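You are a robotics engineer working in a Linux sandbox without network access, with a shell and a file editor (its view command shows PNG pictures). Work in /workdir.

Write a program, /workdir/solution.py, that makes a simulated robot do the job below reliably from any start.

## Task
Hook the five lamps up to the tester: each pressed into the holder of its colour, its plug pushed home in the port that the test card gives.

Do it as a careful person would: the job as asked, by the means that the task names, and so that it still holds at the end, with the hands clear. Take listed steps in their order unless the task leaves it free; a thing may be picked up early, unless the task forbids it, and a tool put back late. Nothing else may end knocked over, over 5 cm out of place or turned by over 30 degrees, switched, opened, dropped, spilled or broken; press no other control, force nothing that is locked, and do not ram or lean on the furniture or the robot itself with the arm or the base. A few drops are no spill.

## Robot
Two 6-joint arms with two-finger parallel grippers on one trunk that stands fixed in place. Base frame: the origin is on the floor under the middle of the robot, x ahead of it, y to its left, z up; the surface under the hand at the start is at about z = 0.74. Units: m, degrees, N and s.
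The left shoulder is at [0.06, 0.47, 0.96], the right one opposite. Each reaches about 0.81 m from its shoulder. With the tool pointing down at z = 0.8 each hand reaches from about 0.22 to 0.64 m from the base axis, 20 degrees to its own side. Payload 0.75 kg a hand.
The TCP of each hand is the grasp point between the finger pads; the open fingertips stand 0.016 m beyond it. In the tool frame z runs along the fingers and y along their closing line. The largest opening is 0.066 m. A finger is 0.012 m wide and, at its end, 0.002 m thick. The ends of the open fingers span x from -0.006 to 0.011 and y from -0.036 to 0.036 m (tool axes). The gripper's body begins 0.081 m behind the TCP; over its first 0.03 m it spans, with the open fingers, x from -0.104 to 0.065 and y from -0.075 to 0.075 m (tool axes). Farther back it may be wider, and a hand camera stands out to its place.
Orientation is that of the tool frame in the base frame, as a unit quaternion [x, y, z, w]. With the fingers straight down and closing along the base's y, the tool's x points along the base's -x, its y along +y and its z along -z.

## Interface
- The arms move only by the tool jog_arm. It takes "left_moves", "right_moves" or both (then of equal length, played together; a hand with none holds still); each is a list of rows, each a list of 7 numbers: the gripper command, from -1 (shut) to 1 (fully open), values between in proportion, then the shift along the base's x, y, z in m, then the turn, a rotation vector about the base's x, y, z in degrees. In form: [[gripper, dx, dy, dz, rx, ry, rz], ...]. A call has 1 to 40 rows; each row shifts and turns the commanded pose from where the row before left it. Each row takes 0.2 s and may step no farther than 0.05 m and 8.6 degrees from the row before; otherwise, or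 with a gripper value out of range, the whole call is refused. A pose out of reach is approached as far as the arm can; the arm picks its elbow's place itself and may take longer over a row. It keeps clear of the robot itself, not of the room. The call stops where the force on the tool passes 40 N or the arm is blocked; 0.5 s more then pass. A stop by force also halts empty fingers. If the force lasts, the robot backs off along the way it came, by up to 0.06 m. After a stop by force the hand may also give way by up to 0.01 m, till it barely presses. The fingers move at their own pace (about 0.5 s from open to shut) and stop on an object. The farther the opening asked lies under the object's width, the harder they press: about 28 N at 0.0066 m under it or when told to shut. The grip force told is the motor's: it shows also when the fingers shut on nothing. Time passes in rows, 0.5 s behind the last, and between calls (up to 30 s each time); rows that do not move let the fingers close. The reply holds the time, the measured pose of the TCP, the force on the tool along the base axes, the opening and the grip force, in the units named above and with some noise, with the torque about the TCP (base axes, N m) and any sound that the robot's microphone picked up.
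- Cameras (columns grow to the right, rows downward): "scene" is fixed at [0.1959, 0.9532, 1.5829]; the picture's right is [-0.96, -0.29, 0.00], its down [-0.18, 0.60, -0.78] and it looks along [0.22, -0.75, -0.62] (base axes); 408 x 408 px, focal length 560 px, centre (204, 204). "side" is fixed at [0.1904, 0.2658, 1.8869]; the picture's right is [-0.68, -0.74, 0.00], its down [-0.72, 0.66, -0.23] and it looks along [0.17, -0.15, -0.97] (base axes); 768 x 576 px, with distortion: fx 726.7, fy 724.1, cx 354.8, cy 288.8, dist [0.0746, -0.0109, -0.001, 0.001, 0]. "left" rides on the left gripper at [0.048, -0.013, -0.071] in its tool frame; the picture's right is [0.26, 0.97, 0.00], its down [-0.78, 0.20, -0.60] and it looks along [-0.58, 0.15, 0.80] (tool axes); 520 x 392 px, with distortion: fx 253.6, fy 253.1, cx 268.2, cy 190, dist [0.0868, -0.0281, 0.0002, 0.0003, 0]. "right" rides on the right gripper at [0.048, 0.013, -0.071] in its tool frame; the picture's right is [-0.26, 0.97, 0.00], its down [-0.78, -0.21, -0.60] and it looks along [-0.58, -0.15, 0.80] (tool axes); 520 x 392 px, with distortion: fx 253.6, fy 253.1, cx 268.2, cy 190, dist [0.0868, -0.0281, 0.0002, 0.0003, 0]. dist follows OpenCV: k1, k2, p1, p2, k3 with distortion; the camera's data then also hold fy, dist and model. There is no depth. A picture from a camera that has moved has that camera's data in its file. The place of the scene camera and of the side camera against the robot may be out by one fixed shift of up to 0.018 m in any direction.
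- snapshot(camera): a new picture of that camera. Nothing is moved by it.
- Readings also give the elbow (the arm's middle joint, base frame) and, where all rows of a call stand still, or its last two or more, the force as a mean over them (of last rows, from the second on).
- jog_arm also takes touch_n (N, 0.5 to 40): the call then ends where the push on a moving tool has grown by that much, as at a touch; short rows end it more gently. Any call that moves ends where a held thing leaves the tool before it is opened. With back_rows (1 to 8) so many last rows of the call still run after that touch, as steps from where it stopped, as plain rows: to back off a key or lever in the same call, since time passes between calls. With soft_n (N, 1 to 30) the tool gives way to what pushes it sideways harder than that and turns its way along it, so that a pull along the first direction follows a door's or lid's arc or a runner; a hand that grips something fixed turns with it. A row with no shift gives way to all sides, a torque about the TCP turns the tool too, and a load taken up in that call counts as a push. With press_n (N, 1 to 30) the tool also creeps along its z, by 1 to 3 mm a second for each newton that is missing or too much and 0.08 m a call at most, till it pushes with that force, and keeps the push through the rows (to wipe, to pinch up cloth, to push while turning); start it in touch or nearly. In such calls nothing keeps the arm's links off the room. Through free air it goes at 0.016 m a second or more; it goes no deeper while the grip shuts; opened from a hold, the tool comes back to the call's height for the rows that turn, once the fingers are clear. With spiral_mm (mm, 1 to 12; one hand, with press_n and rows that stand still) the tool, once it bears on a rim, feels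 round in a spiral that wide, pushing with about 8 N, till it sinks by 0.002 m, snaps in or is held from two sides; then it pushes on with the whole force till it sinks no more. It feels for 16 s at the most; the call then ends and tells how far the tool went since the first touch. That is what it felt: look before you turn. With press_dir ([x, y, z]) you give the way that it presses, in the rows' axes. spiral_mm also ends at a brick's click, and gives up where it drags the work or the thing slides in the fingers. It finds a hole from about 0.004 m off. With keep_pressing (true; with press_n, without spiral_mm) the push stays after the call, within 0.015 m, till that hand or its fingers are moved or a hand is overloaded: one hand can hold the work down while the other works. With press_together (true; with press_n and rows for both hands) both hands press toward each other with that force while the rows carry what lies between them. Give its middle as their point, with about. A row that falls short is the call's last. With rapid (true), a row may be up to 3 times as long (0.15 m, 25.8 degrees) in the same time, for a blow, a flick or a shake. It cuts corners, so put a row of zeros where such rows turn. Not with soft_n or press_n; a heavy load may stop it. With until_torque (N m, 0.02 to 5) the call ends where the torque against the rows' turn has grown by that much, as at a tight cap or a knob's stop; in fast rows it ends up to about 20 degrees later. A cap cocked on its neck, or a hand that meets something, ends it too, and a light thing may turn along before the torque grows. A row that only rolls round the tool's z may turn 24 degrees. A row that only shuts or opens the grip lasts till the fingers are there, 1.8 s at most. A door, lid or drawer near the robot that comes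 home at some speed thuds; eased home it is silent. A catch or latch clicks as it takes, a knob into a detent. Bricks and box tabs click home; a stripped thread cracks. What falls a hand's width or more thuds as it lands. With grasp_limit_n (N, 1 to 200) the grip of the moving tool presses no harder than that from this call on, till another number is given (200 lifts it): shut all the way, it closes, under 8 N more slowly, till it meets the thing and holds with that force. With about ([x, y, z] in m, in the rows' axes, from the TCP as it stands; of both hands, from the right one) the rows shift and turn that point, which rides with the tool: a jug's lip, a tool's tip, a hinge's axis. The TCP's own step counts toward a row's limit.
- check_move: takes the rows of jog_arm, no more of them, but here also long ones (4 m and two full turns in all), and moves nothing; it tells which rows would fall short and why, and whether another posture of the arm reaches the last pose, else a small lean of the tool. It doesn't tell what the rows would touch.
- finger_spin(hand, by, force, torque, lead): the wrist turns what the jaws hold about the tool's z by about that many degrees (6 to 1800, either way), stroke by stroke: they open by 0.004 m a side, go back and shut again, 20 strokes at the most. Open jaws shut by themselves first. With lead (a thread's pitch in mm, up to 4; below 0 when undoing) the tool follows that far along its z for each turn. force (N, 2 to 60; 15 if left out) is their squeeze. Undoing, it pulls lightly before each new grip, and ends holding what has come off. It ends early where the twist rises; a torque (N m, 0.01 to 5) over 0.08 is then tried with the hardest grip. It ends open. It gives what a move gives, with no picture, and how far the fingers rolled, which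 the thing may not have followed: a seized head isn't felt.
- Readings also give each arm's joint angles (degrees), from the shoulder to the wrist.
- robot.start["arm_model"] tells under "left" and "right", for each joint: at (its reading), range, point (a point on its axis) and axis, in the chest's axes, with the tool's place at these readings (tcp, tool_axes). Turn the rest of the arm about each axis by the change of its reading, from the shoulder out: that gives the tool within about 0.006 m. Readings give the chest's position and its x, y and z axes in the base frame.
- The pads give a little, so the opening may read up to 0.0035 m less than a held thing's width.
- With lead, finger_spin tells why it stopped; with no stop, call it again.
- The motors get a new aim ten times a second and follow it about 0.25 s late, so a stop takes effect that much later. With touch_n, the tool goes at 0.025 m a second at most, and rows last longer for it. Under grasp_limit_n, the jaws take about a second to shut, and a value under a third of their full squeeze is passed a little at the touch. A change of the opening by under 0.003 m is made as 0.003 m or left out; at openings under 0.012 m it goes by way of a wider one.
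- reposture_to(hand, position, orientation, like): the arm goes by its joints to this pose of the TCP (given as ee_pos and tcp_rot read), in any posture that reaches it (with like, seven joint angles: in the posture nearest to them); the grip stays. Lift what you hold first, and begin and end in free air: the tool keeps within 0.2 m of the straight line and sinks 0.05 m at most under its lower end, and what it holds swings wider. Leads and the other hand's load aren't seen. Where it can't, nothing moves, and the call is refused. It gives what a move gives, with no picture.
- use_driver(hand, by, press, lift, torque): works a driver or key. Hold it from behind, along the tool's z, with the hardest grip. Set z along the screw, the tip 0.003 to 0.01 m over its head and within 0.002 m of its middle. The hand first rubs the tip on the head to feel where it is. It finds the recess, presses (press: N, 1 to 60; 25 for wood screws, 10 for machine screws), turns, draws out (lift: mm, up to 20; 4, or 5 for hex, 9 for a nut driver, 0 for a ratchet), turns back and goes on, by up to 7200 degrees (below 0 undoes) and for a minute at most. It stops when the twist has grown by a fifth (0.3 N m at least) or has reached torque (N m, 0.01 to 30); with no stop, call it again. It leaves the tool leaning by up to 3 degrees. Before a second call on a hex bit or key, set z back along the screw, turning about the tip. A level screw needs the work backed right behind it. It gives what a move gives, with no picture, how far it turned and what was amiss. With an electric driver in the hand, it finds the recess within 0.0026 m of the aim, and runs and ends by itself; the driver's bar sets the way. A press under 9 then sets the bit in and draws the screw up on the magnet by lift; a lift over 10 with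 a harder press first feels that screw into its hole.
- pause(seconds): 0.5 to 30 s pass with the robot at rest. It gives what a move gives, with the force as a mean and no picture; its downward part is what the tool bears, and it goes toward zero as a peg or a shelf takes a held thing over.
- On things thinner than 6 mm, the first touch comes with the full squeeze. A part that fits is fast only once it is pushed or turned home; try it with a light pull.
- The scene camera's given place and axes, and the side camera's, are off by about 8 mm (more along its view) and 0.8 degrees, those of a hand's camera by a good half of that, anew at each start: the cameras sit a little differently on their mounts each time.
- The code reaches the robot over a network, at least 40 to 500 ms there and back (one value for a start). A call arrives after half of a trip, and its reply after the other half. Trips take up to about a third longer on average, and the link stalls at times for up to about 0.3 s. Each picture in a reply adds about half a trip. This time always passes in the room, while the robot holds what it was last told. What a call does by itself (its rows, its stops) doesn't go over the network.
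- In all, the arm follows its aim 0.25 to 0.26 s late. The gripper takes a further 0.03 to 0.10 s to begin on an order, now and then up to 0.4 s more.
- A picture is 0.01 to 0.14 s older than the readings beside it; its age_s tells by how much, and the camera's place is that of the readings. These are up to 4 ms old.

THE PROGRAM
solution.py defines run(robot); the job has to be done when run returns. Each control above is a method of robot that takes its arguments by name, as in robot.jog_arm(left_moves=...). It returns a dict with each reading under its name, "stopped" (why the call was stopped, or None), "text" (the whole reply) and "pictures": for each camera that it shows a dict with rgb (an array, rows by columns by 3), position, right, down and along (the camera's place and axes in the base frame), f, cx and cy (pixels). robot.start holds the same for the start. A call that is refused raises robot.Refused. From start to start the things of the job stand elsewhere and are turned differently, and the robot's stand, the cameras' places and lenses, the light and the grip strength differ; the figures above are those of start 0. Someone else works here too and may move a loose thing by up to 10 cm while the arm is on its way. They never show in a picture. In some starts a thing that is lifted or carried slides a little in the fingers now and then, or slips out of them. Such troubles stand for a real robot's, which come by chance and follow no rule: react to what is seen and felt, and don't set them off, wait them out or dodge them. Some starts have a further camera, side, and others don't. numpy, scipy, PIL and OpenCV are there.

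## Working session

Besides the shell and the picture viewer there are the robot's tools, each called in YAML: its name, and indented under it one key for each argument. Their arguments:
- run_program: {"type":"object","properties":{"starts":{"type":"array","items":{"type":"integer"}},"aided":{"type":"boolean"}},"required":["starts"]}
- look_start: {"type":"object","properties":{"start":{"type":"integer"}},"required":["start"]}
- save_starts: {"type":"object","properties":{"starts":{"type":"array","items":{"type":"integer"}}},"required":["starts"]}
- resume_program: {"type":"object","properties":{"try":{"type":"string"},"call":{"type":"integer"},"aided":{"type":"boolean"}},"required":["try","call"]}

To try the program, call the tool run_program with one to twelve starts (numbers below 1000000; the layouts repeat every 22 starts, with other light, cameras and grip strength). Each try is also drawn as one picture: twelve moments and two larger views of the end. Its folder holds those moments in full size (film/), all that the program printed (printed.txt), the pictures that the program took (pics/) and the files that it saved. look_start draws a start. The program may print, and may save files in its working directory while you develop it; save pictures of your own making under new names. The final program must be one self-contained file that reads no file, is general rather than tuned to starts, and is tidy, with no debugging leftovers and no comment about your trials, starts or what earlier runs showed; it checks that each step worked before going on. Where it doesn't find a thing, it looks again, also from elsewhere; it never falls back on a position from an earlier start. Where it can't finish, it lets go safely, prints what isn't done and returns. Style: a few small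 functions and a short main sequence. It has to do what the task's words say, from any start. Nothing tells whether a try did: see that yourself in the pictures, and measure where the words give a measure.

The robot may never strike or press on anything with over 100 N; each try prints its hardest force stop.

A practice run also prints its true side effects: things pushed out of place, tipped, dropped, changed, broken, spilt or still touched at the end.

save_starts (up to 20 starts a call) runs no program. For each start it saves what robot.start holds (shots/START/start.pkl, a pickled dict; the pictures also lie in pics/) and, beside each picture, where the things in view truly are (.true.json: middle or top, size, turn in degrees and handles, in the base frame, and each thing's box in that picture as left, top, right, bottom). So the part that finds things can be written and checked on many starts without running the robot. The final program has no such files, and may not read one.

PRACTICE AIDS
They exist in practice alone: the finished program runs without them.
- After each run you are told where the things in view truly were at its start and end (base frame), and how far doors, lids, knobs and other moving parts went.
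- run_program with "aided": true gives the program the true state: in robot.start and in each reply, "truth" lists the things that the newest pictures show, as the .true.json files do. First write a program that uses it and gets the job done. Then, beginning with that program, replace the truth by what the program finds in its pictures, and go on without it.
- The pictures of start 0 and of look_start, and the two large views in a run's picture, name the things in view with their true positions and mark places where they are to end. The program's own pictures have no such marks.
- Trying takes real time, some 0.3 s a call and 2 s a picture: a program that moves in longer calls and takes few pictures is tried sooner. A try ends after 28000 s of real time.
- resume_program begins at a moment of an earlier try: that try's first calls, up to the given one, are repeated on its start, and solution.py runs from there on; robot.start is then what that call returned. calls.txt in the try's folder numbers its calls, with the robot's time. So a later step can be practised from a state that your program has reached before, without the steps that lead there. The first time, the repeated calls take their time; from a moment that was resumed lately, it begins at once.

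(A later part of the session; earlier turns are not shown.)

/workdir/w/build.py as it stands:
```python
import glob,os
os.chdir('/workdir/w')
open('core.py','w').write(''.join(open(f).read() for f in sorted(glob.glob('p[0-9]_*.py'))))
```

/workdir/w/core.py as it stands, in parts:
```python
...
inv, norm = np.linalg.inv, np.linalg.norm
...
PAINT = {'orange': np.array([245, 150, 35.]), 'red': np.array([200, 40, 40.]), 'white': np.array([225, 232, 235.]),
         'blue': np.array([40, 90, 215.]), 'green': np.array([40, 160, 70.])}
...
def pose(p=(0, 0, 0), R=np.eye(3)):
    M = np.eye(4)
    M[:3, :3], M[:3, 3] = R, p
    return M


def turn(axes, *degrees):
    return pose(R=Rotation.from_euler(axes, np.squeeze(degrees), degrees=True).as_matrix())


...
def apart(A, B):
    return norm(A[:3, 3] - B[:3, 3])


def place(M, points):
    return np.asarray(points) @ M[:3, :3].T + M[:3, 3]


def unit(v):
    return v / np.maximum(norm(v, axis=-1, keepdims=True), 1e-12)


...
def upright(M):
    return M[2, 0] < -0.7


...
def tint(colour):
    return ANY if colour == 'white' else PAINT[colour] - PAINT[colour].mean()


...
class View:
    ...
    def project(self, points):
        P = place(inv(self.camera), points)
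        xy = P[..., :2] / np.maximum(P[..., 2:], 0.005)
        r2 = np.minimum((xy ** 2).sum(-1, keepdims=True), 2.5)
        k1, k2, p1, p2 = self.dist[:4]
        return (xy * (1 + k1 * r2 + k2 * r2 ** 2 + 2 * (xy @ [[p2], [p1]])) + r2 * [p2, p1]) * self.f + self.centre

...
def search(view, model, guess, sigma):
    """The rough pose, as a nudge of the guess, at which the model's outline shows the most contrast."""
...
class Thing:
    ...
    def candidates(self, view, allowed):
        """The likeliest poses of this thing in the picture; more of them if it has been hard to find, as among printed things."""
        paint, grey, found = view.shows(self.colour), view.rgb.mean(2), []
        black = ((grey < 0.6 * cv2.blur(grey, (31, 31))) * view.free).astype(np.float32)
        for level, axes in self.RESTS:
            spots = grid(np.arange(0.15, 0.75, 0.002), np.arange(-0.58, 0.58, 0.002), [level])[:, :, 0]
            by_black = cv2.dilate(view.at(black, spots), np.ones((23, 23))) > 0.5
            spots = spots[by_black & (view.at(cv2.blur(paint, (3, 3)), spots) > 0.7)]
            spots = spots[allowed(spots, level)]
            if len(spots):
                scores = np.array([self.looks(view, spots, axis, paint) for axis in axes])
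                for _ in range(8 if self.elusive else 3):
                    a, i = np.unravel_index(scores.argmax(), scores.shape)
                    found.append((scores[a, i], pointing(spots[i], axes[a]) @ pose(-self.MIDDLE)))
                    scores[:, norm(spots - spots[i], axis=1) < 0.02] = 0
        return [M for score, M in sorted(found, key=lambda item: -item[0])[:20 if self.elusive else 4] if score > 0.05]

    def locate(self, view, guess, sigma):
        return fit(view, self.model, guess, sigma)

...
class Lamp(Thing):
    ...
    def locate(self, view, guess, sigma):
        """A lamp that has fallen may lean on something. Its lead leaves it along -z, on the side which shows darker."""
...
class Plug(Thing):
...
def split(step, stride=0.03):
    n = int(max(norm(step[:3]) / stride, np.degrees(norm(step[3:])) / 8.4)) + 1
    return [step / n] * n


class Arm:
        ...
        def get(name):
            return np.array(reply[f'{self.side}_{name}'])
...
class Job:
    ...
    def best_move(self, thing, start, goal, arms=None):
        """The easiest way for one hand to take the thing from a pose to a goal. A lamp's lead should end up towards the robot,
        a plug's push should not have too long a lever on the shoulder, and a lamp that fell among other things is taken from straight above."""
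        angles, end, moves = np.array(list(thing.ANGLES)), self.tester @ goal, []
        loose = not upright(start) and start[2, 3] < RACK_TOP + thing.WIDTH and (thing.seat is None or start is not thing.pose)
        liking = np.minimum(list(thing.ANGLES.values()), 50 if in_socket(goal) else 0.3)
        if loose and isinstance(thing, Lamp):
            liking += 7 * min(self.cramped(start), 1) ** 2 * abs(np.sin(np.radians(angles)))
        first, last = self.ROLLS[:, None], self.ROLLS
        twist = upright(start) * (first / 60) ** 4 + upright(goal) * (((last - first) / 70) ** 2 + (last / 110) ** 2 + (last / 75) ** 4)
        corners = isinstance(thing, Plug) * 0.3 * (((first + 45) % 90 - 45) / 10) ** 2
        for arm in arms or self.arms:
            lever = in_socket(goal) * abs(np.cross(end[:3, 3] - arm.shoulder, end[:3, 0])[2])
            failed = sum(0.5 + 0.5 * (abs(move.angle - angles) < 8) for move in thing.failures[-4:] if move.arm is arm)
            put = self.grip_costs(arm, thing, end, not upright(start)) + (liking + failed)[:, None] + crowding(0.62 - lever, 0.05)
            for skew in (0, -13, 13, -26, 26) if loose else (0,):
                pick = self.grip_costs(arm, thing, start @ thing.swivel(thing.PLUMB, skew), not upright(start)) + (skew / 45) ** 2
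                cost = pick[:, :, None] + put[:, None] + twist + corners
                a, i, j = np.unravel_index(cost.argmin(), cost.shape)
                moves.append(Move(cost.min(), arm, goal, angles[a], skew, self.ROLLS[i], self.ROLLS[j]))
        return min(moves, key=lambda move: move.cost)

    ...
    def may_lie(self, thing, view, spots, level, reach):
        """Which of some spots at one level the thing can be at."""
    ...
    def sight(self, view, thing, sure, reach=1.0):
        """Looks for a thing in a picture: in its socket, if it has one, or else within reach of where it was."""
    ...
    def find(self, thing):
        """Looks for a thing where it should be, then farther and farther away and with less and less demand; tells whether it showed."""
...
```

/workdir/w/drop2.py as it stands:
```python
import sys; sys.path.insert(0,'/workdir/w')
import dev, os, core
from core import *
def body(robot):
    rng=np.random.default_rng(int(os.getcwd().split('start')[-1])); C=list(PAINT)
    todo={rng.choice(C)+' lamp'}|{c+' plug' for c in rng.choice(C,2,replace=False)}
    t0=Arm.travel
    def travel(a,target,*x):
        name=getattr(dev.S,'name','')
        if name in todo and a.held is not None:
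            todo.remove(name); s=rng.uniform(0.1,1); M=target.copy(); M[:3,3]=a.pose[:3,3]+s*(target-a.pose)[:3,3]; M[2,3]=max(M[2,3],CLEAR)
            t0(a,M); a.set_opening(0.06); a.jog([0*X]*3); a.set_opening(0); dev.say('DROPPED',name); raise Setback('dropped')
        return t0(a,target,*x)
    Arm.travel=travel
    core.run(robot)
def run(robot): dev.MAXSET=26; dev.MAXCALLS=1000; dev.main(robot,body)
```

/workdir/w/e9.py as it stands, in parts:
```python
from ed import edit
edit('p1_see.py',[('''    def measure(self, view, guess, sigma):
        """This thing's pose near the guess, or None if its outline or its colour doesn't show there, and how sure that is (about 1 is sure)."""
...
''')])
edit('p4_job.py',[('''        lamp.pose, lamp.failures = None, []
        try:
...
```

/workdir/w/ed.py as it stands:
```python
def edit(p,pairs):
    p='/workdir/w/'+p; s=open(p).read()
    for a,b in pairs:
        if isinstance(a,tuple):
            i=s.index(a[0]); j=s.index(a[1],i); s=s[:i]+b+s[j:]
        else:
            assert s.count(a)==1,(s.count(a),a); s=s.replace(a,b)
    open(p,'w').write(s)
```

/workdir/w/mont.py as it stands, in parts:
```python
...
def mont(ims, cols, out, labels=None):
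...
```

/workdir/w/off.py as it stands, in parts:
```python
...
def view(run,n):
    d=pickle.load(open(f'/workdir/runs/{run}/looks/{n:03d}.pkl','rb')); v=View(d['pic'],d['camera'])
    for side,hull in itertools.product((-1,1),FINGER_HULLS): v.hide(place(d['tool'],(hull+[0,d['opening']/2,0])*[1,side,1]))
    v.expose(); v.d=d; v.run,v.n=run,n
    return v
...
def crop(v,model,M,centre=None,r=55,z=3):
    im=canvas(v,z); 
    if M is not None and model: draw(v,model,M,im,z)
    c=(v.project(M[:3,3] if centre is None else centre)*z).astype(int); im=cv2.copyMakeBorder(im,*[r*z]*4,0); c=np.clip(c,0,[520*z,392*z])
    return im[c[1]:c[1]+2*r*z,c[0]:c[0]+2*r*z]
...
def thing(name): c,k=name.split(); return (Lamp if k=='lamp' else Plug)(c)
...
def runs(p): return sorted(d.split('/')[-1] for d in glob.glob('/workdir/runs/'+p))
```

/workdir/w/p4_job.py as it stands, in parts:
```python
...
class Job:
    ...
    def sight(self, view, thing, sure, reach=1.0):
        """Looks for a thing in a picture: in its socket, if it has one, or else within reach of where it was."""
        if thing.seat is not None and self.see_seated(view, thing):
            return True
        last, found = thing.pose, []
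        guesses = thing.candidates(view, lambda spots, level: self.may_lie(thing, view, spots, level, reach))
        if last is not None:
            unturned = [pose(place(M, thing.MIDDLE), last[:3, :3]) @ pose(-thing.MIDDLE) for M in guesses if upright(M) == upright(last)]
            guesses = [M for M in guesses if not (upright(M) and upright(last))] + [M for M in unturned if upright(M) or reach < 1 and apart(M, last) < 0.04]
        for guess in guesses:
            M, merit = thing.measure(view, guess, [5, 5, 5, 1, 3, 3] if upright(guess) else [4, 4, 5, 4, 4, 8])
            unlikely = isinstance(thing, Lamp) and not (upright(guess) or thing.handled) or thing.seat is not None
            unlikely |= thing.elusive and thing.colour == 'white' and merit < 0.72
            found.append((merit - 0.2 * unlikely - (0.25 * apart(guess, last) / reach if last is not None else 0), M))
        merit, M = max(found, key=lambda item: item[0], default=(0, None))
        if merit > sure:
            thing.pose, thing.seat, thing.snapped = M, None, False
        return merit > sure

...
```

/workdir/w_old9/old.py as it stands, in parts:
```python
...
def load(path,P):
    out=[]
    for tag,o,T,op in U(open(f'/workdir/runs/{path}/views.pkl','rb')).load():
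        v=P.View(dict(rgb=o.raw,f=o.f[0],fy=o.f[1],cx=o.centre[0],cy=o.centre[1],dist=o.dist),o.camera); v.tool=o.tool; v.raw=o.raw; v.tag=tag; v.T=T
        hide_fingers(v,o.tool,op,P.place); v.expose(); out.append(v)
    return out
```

View /workdir/w/m2.png

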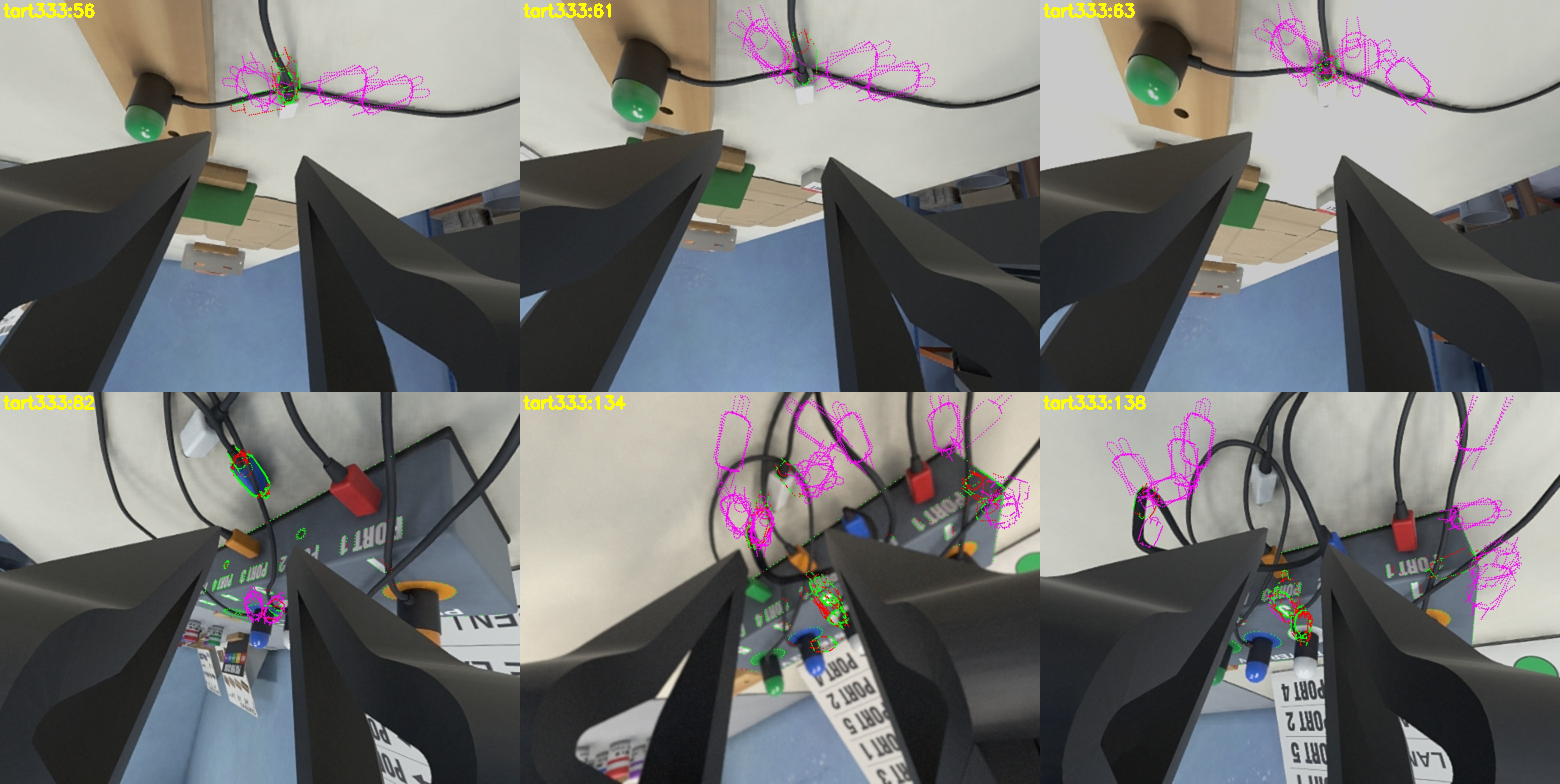

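```bash
cd /workdir/w; nproc; cat > e10.py <<'EOF'
from ed import edit
edit('p1_see.py',[('''        """The likeliest poses of this thing in the picture; more of them if it has been hard to find, as among printed things."""
''','''        """The likeliest poses of this thing in the picture, with a liking for its last one; more of them if it has been hard to find."""
'''),('''                for _ in range(8 if self.elusive else 3):
''','''                if self.pose is not None:
                    scores *= 1 + 3 * np.outer(np.array(axes) @ self.pose[:3, 0] > 0.9, norm(spots - place(self.pose, self.MIDDLE), axis=1) < 0.04)
                for _ in range(8 if self.elusive else 3):
''')])
edit('p4_job.py',[('''sum(0.5 + 0.5 * (abs(move.angle - angles) < 8) for move in thing.failures[-4:] if move.arm is arm)''',
'''sum(0.5 * (abs(move.angle - angles) < alike) for move in thing.failures[-4:] if move.arm is arm for alike in (8, 60))''')])
EOF
python3 e10.py; cd ..; python3 w/build.py; cd w; cat > t72.py <<'EOF'
import os; os.environ['OMP_NUM_THREADS']=os.environ['OPENBLAS_NUM_THREADS']='1'
from off import *
import importlib.util, collections
from multiprocessing import Pool
cv2.setNumThreads(1)
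sp=importlib.util.spec_from_file_location('old15','/workdir/w_old15/core.py'); old=importlib.util.module_from_spec(sp); sp.loader.exec_module(old)
def P(s):
    x,y,z,h,e=map(float,re.match(r'\((-?\d+),(-?\d+),(-?\d+) h(-?\d+) e(-?\d+)\)',s).groups())
    return pose(np.array([x,y,z])/1000)@turn('ZY',h,-e)
cases=[]
for run in runs('062*')+runs('054*')+runs('052*')+runs('059*'):
    L=open(f'/workdir/runs/{run}/log.txt').read().split('\n'); T=None; last=None; name=None
    for i,l in enumerate(L):
        m=re.search(r'fit tester [\d.]+ (\(.*?\)) d',l)
        if m: T=P(m[1])
        m=re.search(r' find (\w+ \w+)$',l)
        if m: name=m[1]; seated=False
        if 'see_seated' in l: seated=True
        m=re.search(r'find -> (\(.*?\))',l)
        if m and not seated: last=P(m[1])
        if 'SETBACK' in l: last=None
        m=re.search(r'#(\d+) look',l)
        if m and last is not None:
            nxt=next((k for k in L[i+1:] if ' fit ' not in k),'')
            if not upright(last): cases.append((run,int(m[1]),name,last,T,'not where' in nxt))
            last=None
def work(c):
    run,n,name,last,T,failed=c; v=view(run,n); out=[]
    for mod in (old,core):
        j=mod.Job.__new__(mod.Job); j.lamps={k:mod.Lamp(k) for k in PAINT}; j.plugs={k:mod.Plug(k) for k in PAINT}; j.tester=T
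        col,k=name.split(); t=(j.lamps if k=='lamp' else j.plugs)[col]; t.pose=last; t.handled=True
        out.append(t.pose if j.sight(v,t,0.55,0.15) else None)
    return out
if __name__=='__main__':
    print(len(cases),sum(c[-1] for c in cases))
    R=Pool(os.cpu_count()).map(work,cases,4); pickle.dump((cases,R),open('sight.pkl','wb'))
    C=collections.Counter()
    for c,(a,b) in zip(cases,R):
        same=a is not None and b is not None and apart(a,b)<0.008 and a[:3,0]@b[:3,0]>0.95
        C[c[2].split()[1],a is not None,b is not None,bool(same)]+=1
    for k in sorted(C): print(k,C[k])
EOF
time python3 t72.py
```

```text
2
325 46
('lamp', False, False, False) 12
('lamp', False, True, False) 6
('lamp', True, True, False) 2
('lamp', True, True, True) 63
('plug', False, False, False) 8
('plug', False, True, False) 20
('plug', True, True, False) 4
('plug', True, True, True) 210
real	8m37.814s
user	16m19.070s
sys	0m39.578s
```

```bash
cd /workdir/w; cat > t73.py <<'EOF'
from off import *
cases,R=pickle.load(open('sight.pkl','rb')); ims=[];lab=[]; seen={}
for c,(a,b) in zip(cases,R):
    run,n,name,last,T,failed=c
    same=a is not None and b is not None and apart(a,b)<0.008 and a[:3,0]@b[:3,0]>0.95
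    if same: continue
    key=(run,name,a is None,b is None); seen[key]=seen.get(key,0)+1
    if seen[key]>2: continue
    v=view(run,n); t=thing(name)
    for tag,M in ((('old',a),('NEW',b)) if a is not None else (('won' if b is not None else 'miss',b),)):
        ims.append(cv2.resize(crop(v,t.model,M,place(last if M is None else M,-0.013*X),70,3),(190,190),interpolation=cv2.INTER_AREA)); lab.append(f'{tag} {name[0]}{name[-4]} {run[-3:]}:{n}')
mont(ims,8,'m2.png',lab)
EOF
python3 t73.py
```

```text
(no output)
```

View /workdir/w/m2.png

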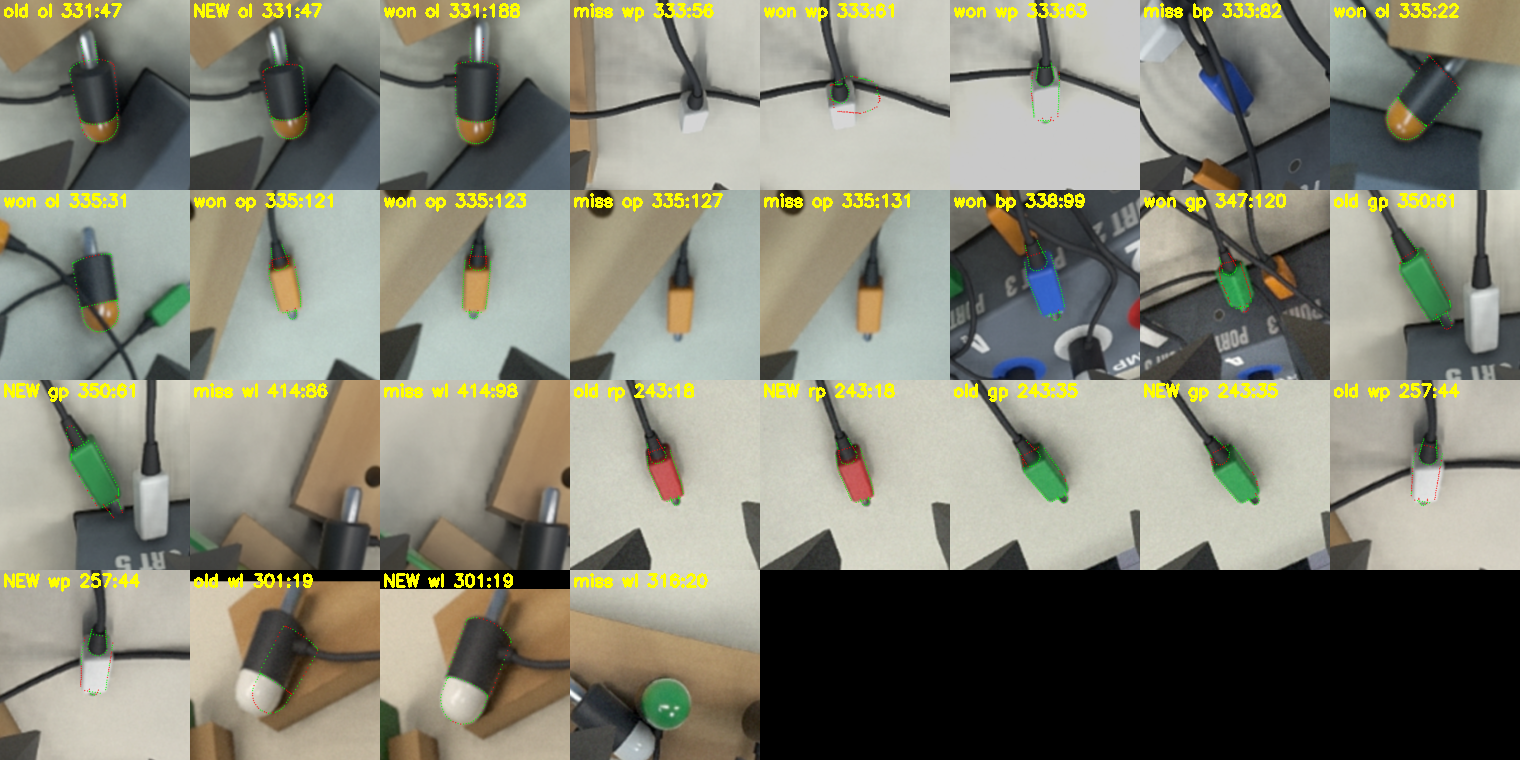

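```bash
cd /workdir/w; cat > t74.py <<'EOF'
from off import *
cases,R=pickle.load(open('sight.pkl','rb'))
for c,(a,b) in zip(cases,R):
    run,n,name,last,T,failed=c
    if b is None and name in('orange plug','blue plug'):
        v=view(run,n); t=thing(name); t.pose=last
        j=Job.__new__(Job); j.lamps={k:Lamp(k) for k in PAINT}; j.tester=T
        G=t.candidates(v,lambda s,l:j.may_lie(t,v,s,l,0.15))
        print(run,n,name,len(G),[round(t.locate(v,g,[4,4,5,4,4,8])[1],2) for g in G])
        uv=v.project(place(last,t.MIDDLE)).astype(int); w=v.rgb[max(uv[1]-35,0):uv[1]+35,uv[0]-12:uv[0]+25].reshape(-1,3)
        g=w.mean(1); h=w-g[:,None]; r=norm(h,axis=1)/(g+5); k=r>0.45
        print('   rich',np.percentile(r[k],[10,50,90]).round(2),'hue',np.percentile(unit(h[k])@unit(tint(t.colour)),[10,50,90]).round(3),np.median(w[k],0).round(),'bg',np.median(w[~k],0).round())
EOF
python3 t74.py
```

```text
062_start333 82 blue plug 3 [0.73, 0.4, 0.57]
   rich [0.56 0.89 1.05] hue [0.998 0.999 1.   ] [19. 34. 78.] bg [81. 83. 81.]
062_start335 127 orange plug 0 []
   rich [0.53 0.59 0.67] hue [1. 1. 1.] [191. 138.  74.] bg [129. 122.  99.]
062_start335 131 orange plug 0 []
   rich [0.55 0.59 0.67] hue [1. 1. 1.] [191. 138.  74.] bg [126. 121.  99.]
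062_start335 133 orange plug 0 []
   rich [0.54 0.6  0.67] hue [1. 1. 1.] [192. 138.  73.] bg [133. 124. 100.]
062_start335 139 orange plug 0 []
   rich [0.55 0.62 0.67] hue [0.999 1.    1.   ] [191. 136.  70.] bg [137. 126. 101.]
062_start335 149 orange plug 0 []
   rich [0.55 0.6  0.66] hue [0.999 1.    1.   ] [191. 138.  73.] bg [128. 122. 100.]
062_start335 151 orange plug 0 []
   rich [0.55 0.59 0.65] hue [0.999 1.    1.   ] [191. 138.  74.] bg [130. 123.  99.]
```

```bash
cd /workdir/w; cat > e11.py <<'EOF'
from ed import edit
edit('p4_job.py',[('''            guesses = [M for M in guesses if not (upright(M) and upright(last))] + [M for M in unturned if upright(M) or reach < 1 and apart(M, last) < 0.04]
''','''            if upright(last):
                guesses = [M for M in guesses if not upright(M)] + unturned
            elif reach < 1 and thing.seat is None:
                guesses += [M for M in unturned if apart(M, last) < 0.04] or [last]
''')])
EOF
python3 e11.py; cd ..; python3 w/build.py; cd w; cat > t75.py <<'EOF'
from off import *
cases,R=pickle.load(open('sight.pkl','rb')); ims=[];lab=[]
for c,(a,b) in zip(cases,R):
    run,n,name,last,T,failed=c
    if b is None:
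        v=view(run,n); j=Job.__new__(Job); j.lamps={k:Lamp(k) for k in PAINT}; j.plugs={k:Plug(k) for k in PAINT}; j.tester=T
        col,k=name.split(); t=(j.lamps if k=='lamp' else j.plugs)[col]; t.pose=last; t.handled=True
        M=t.pose if j.sight(v,t,0.55,0.15) else None
        ims.append(cv2.resize(crop(v,t.model,M,place(last if M is None else M,-0.013*X),70,3),(150,150),interpolation=cv2.INTER_AREA)); lab.append(f'{M is not None} {run[-3:]}:{n}')
mont(ims,10,'m2.png',lab)
EOF
python3 t75.py
```

```text
(no output)
```

View /workdir/w/m2.png

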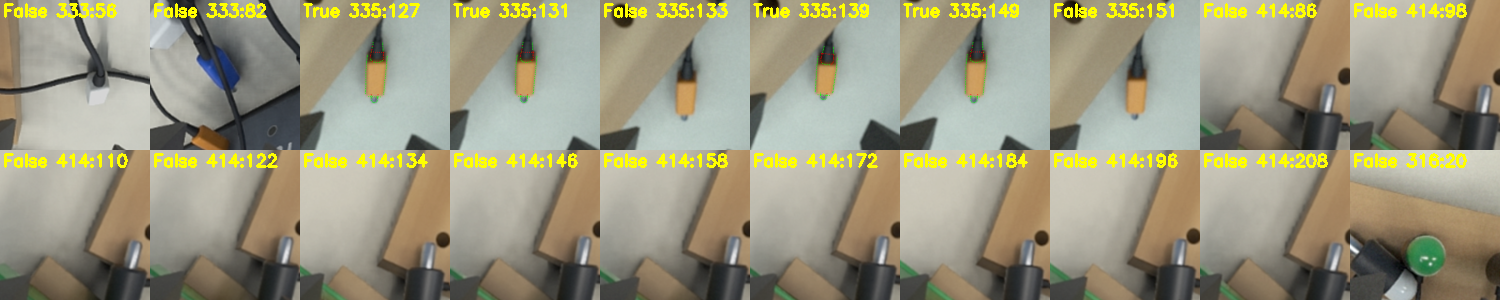

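```bash
cd /workdir; python3 w/lint.py; sed 's/    t0=Arm.travel/    if int(os.getcwd().split("start")[-1])>=400: todo=set()\n    t0=Arm.travel/' w/drop2.py > w/mixed.py; cp w/mixed.py solution.py
python3 -c "
print([(s,s%22) for s in (400,404,405,406,408,414,416,419)])"
```

```text
finger_model unused {'eye'}
read_digits unused {'middle'}
unknown attrs set()
never used set()
1490 lines, longest 190
[(400, 4), (404, 8), (405, 9), (406, 10), (408, 12), (414, 18), (416, 20), (419, 1)]
```

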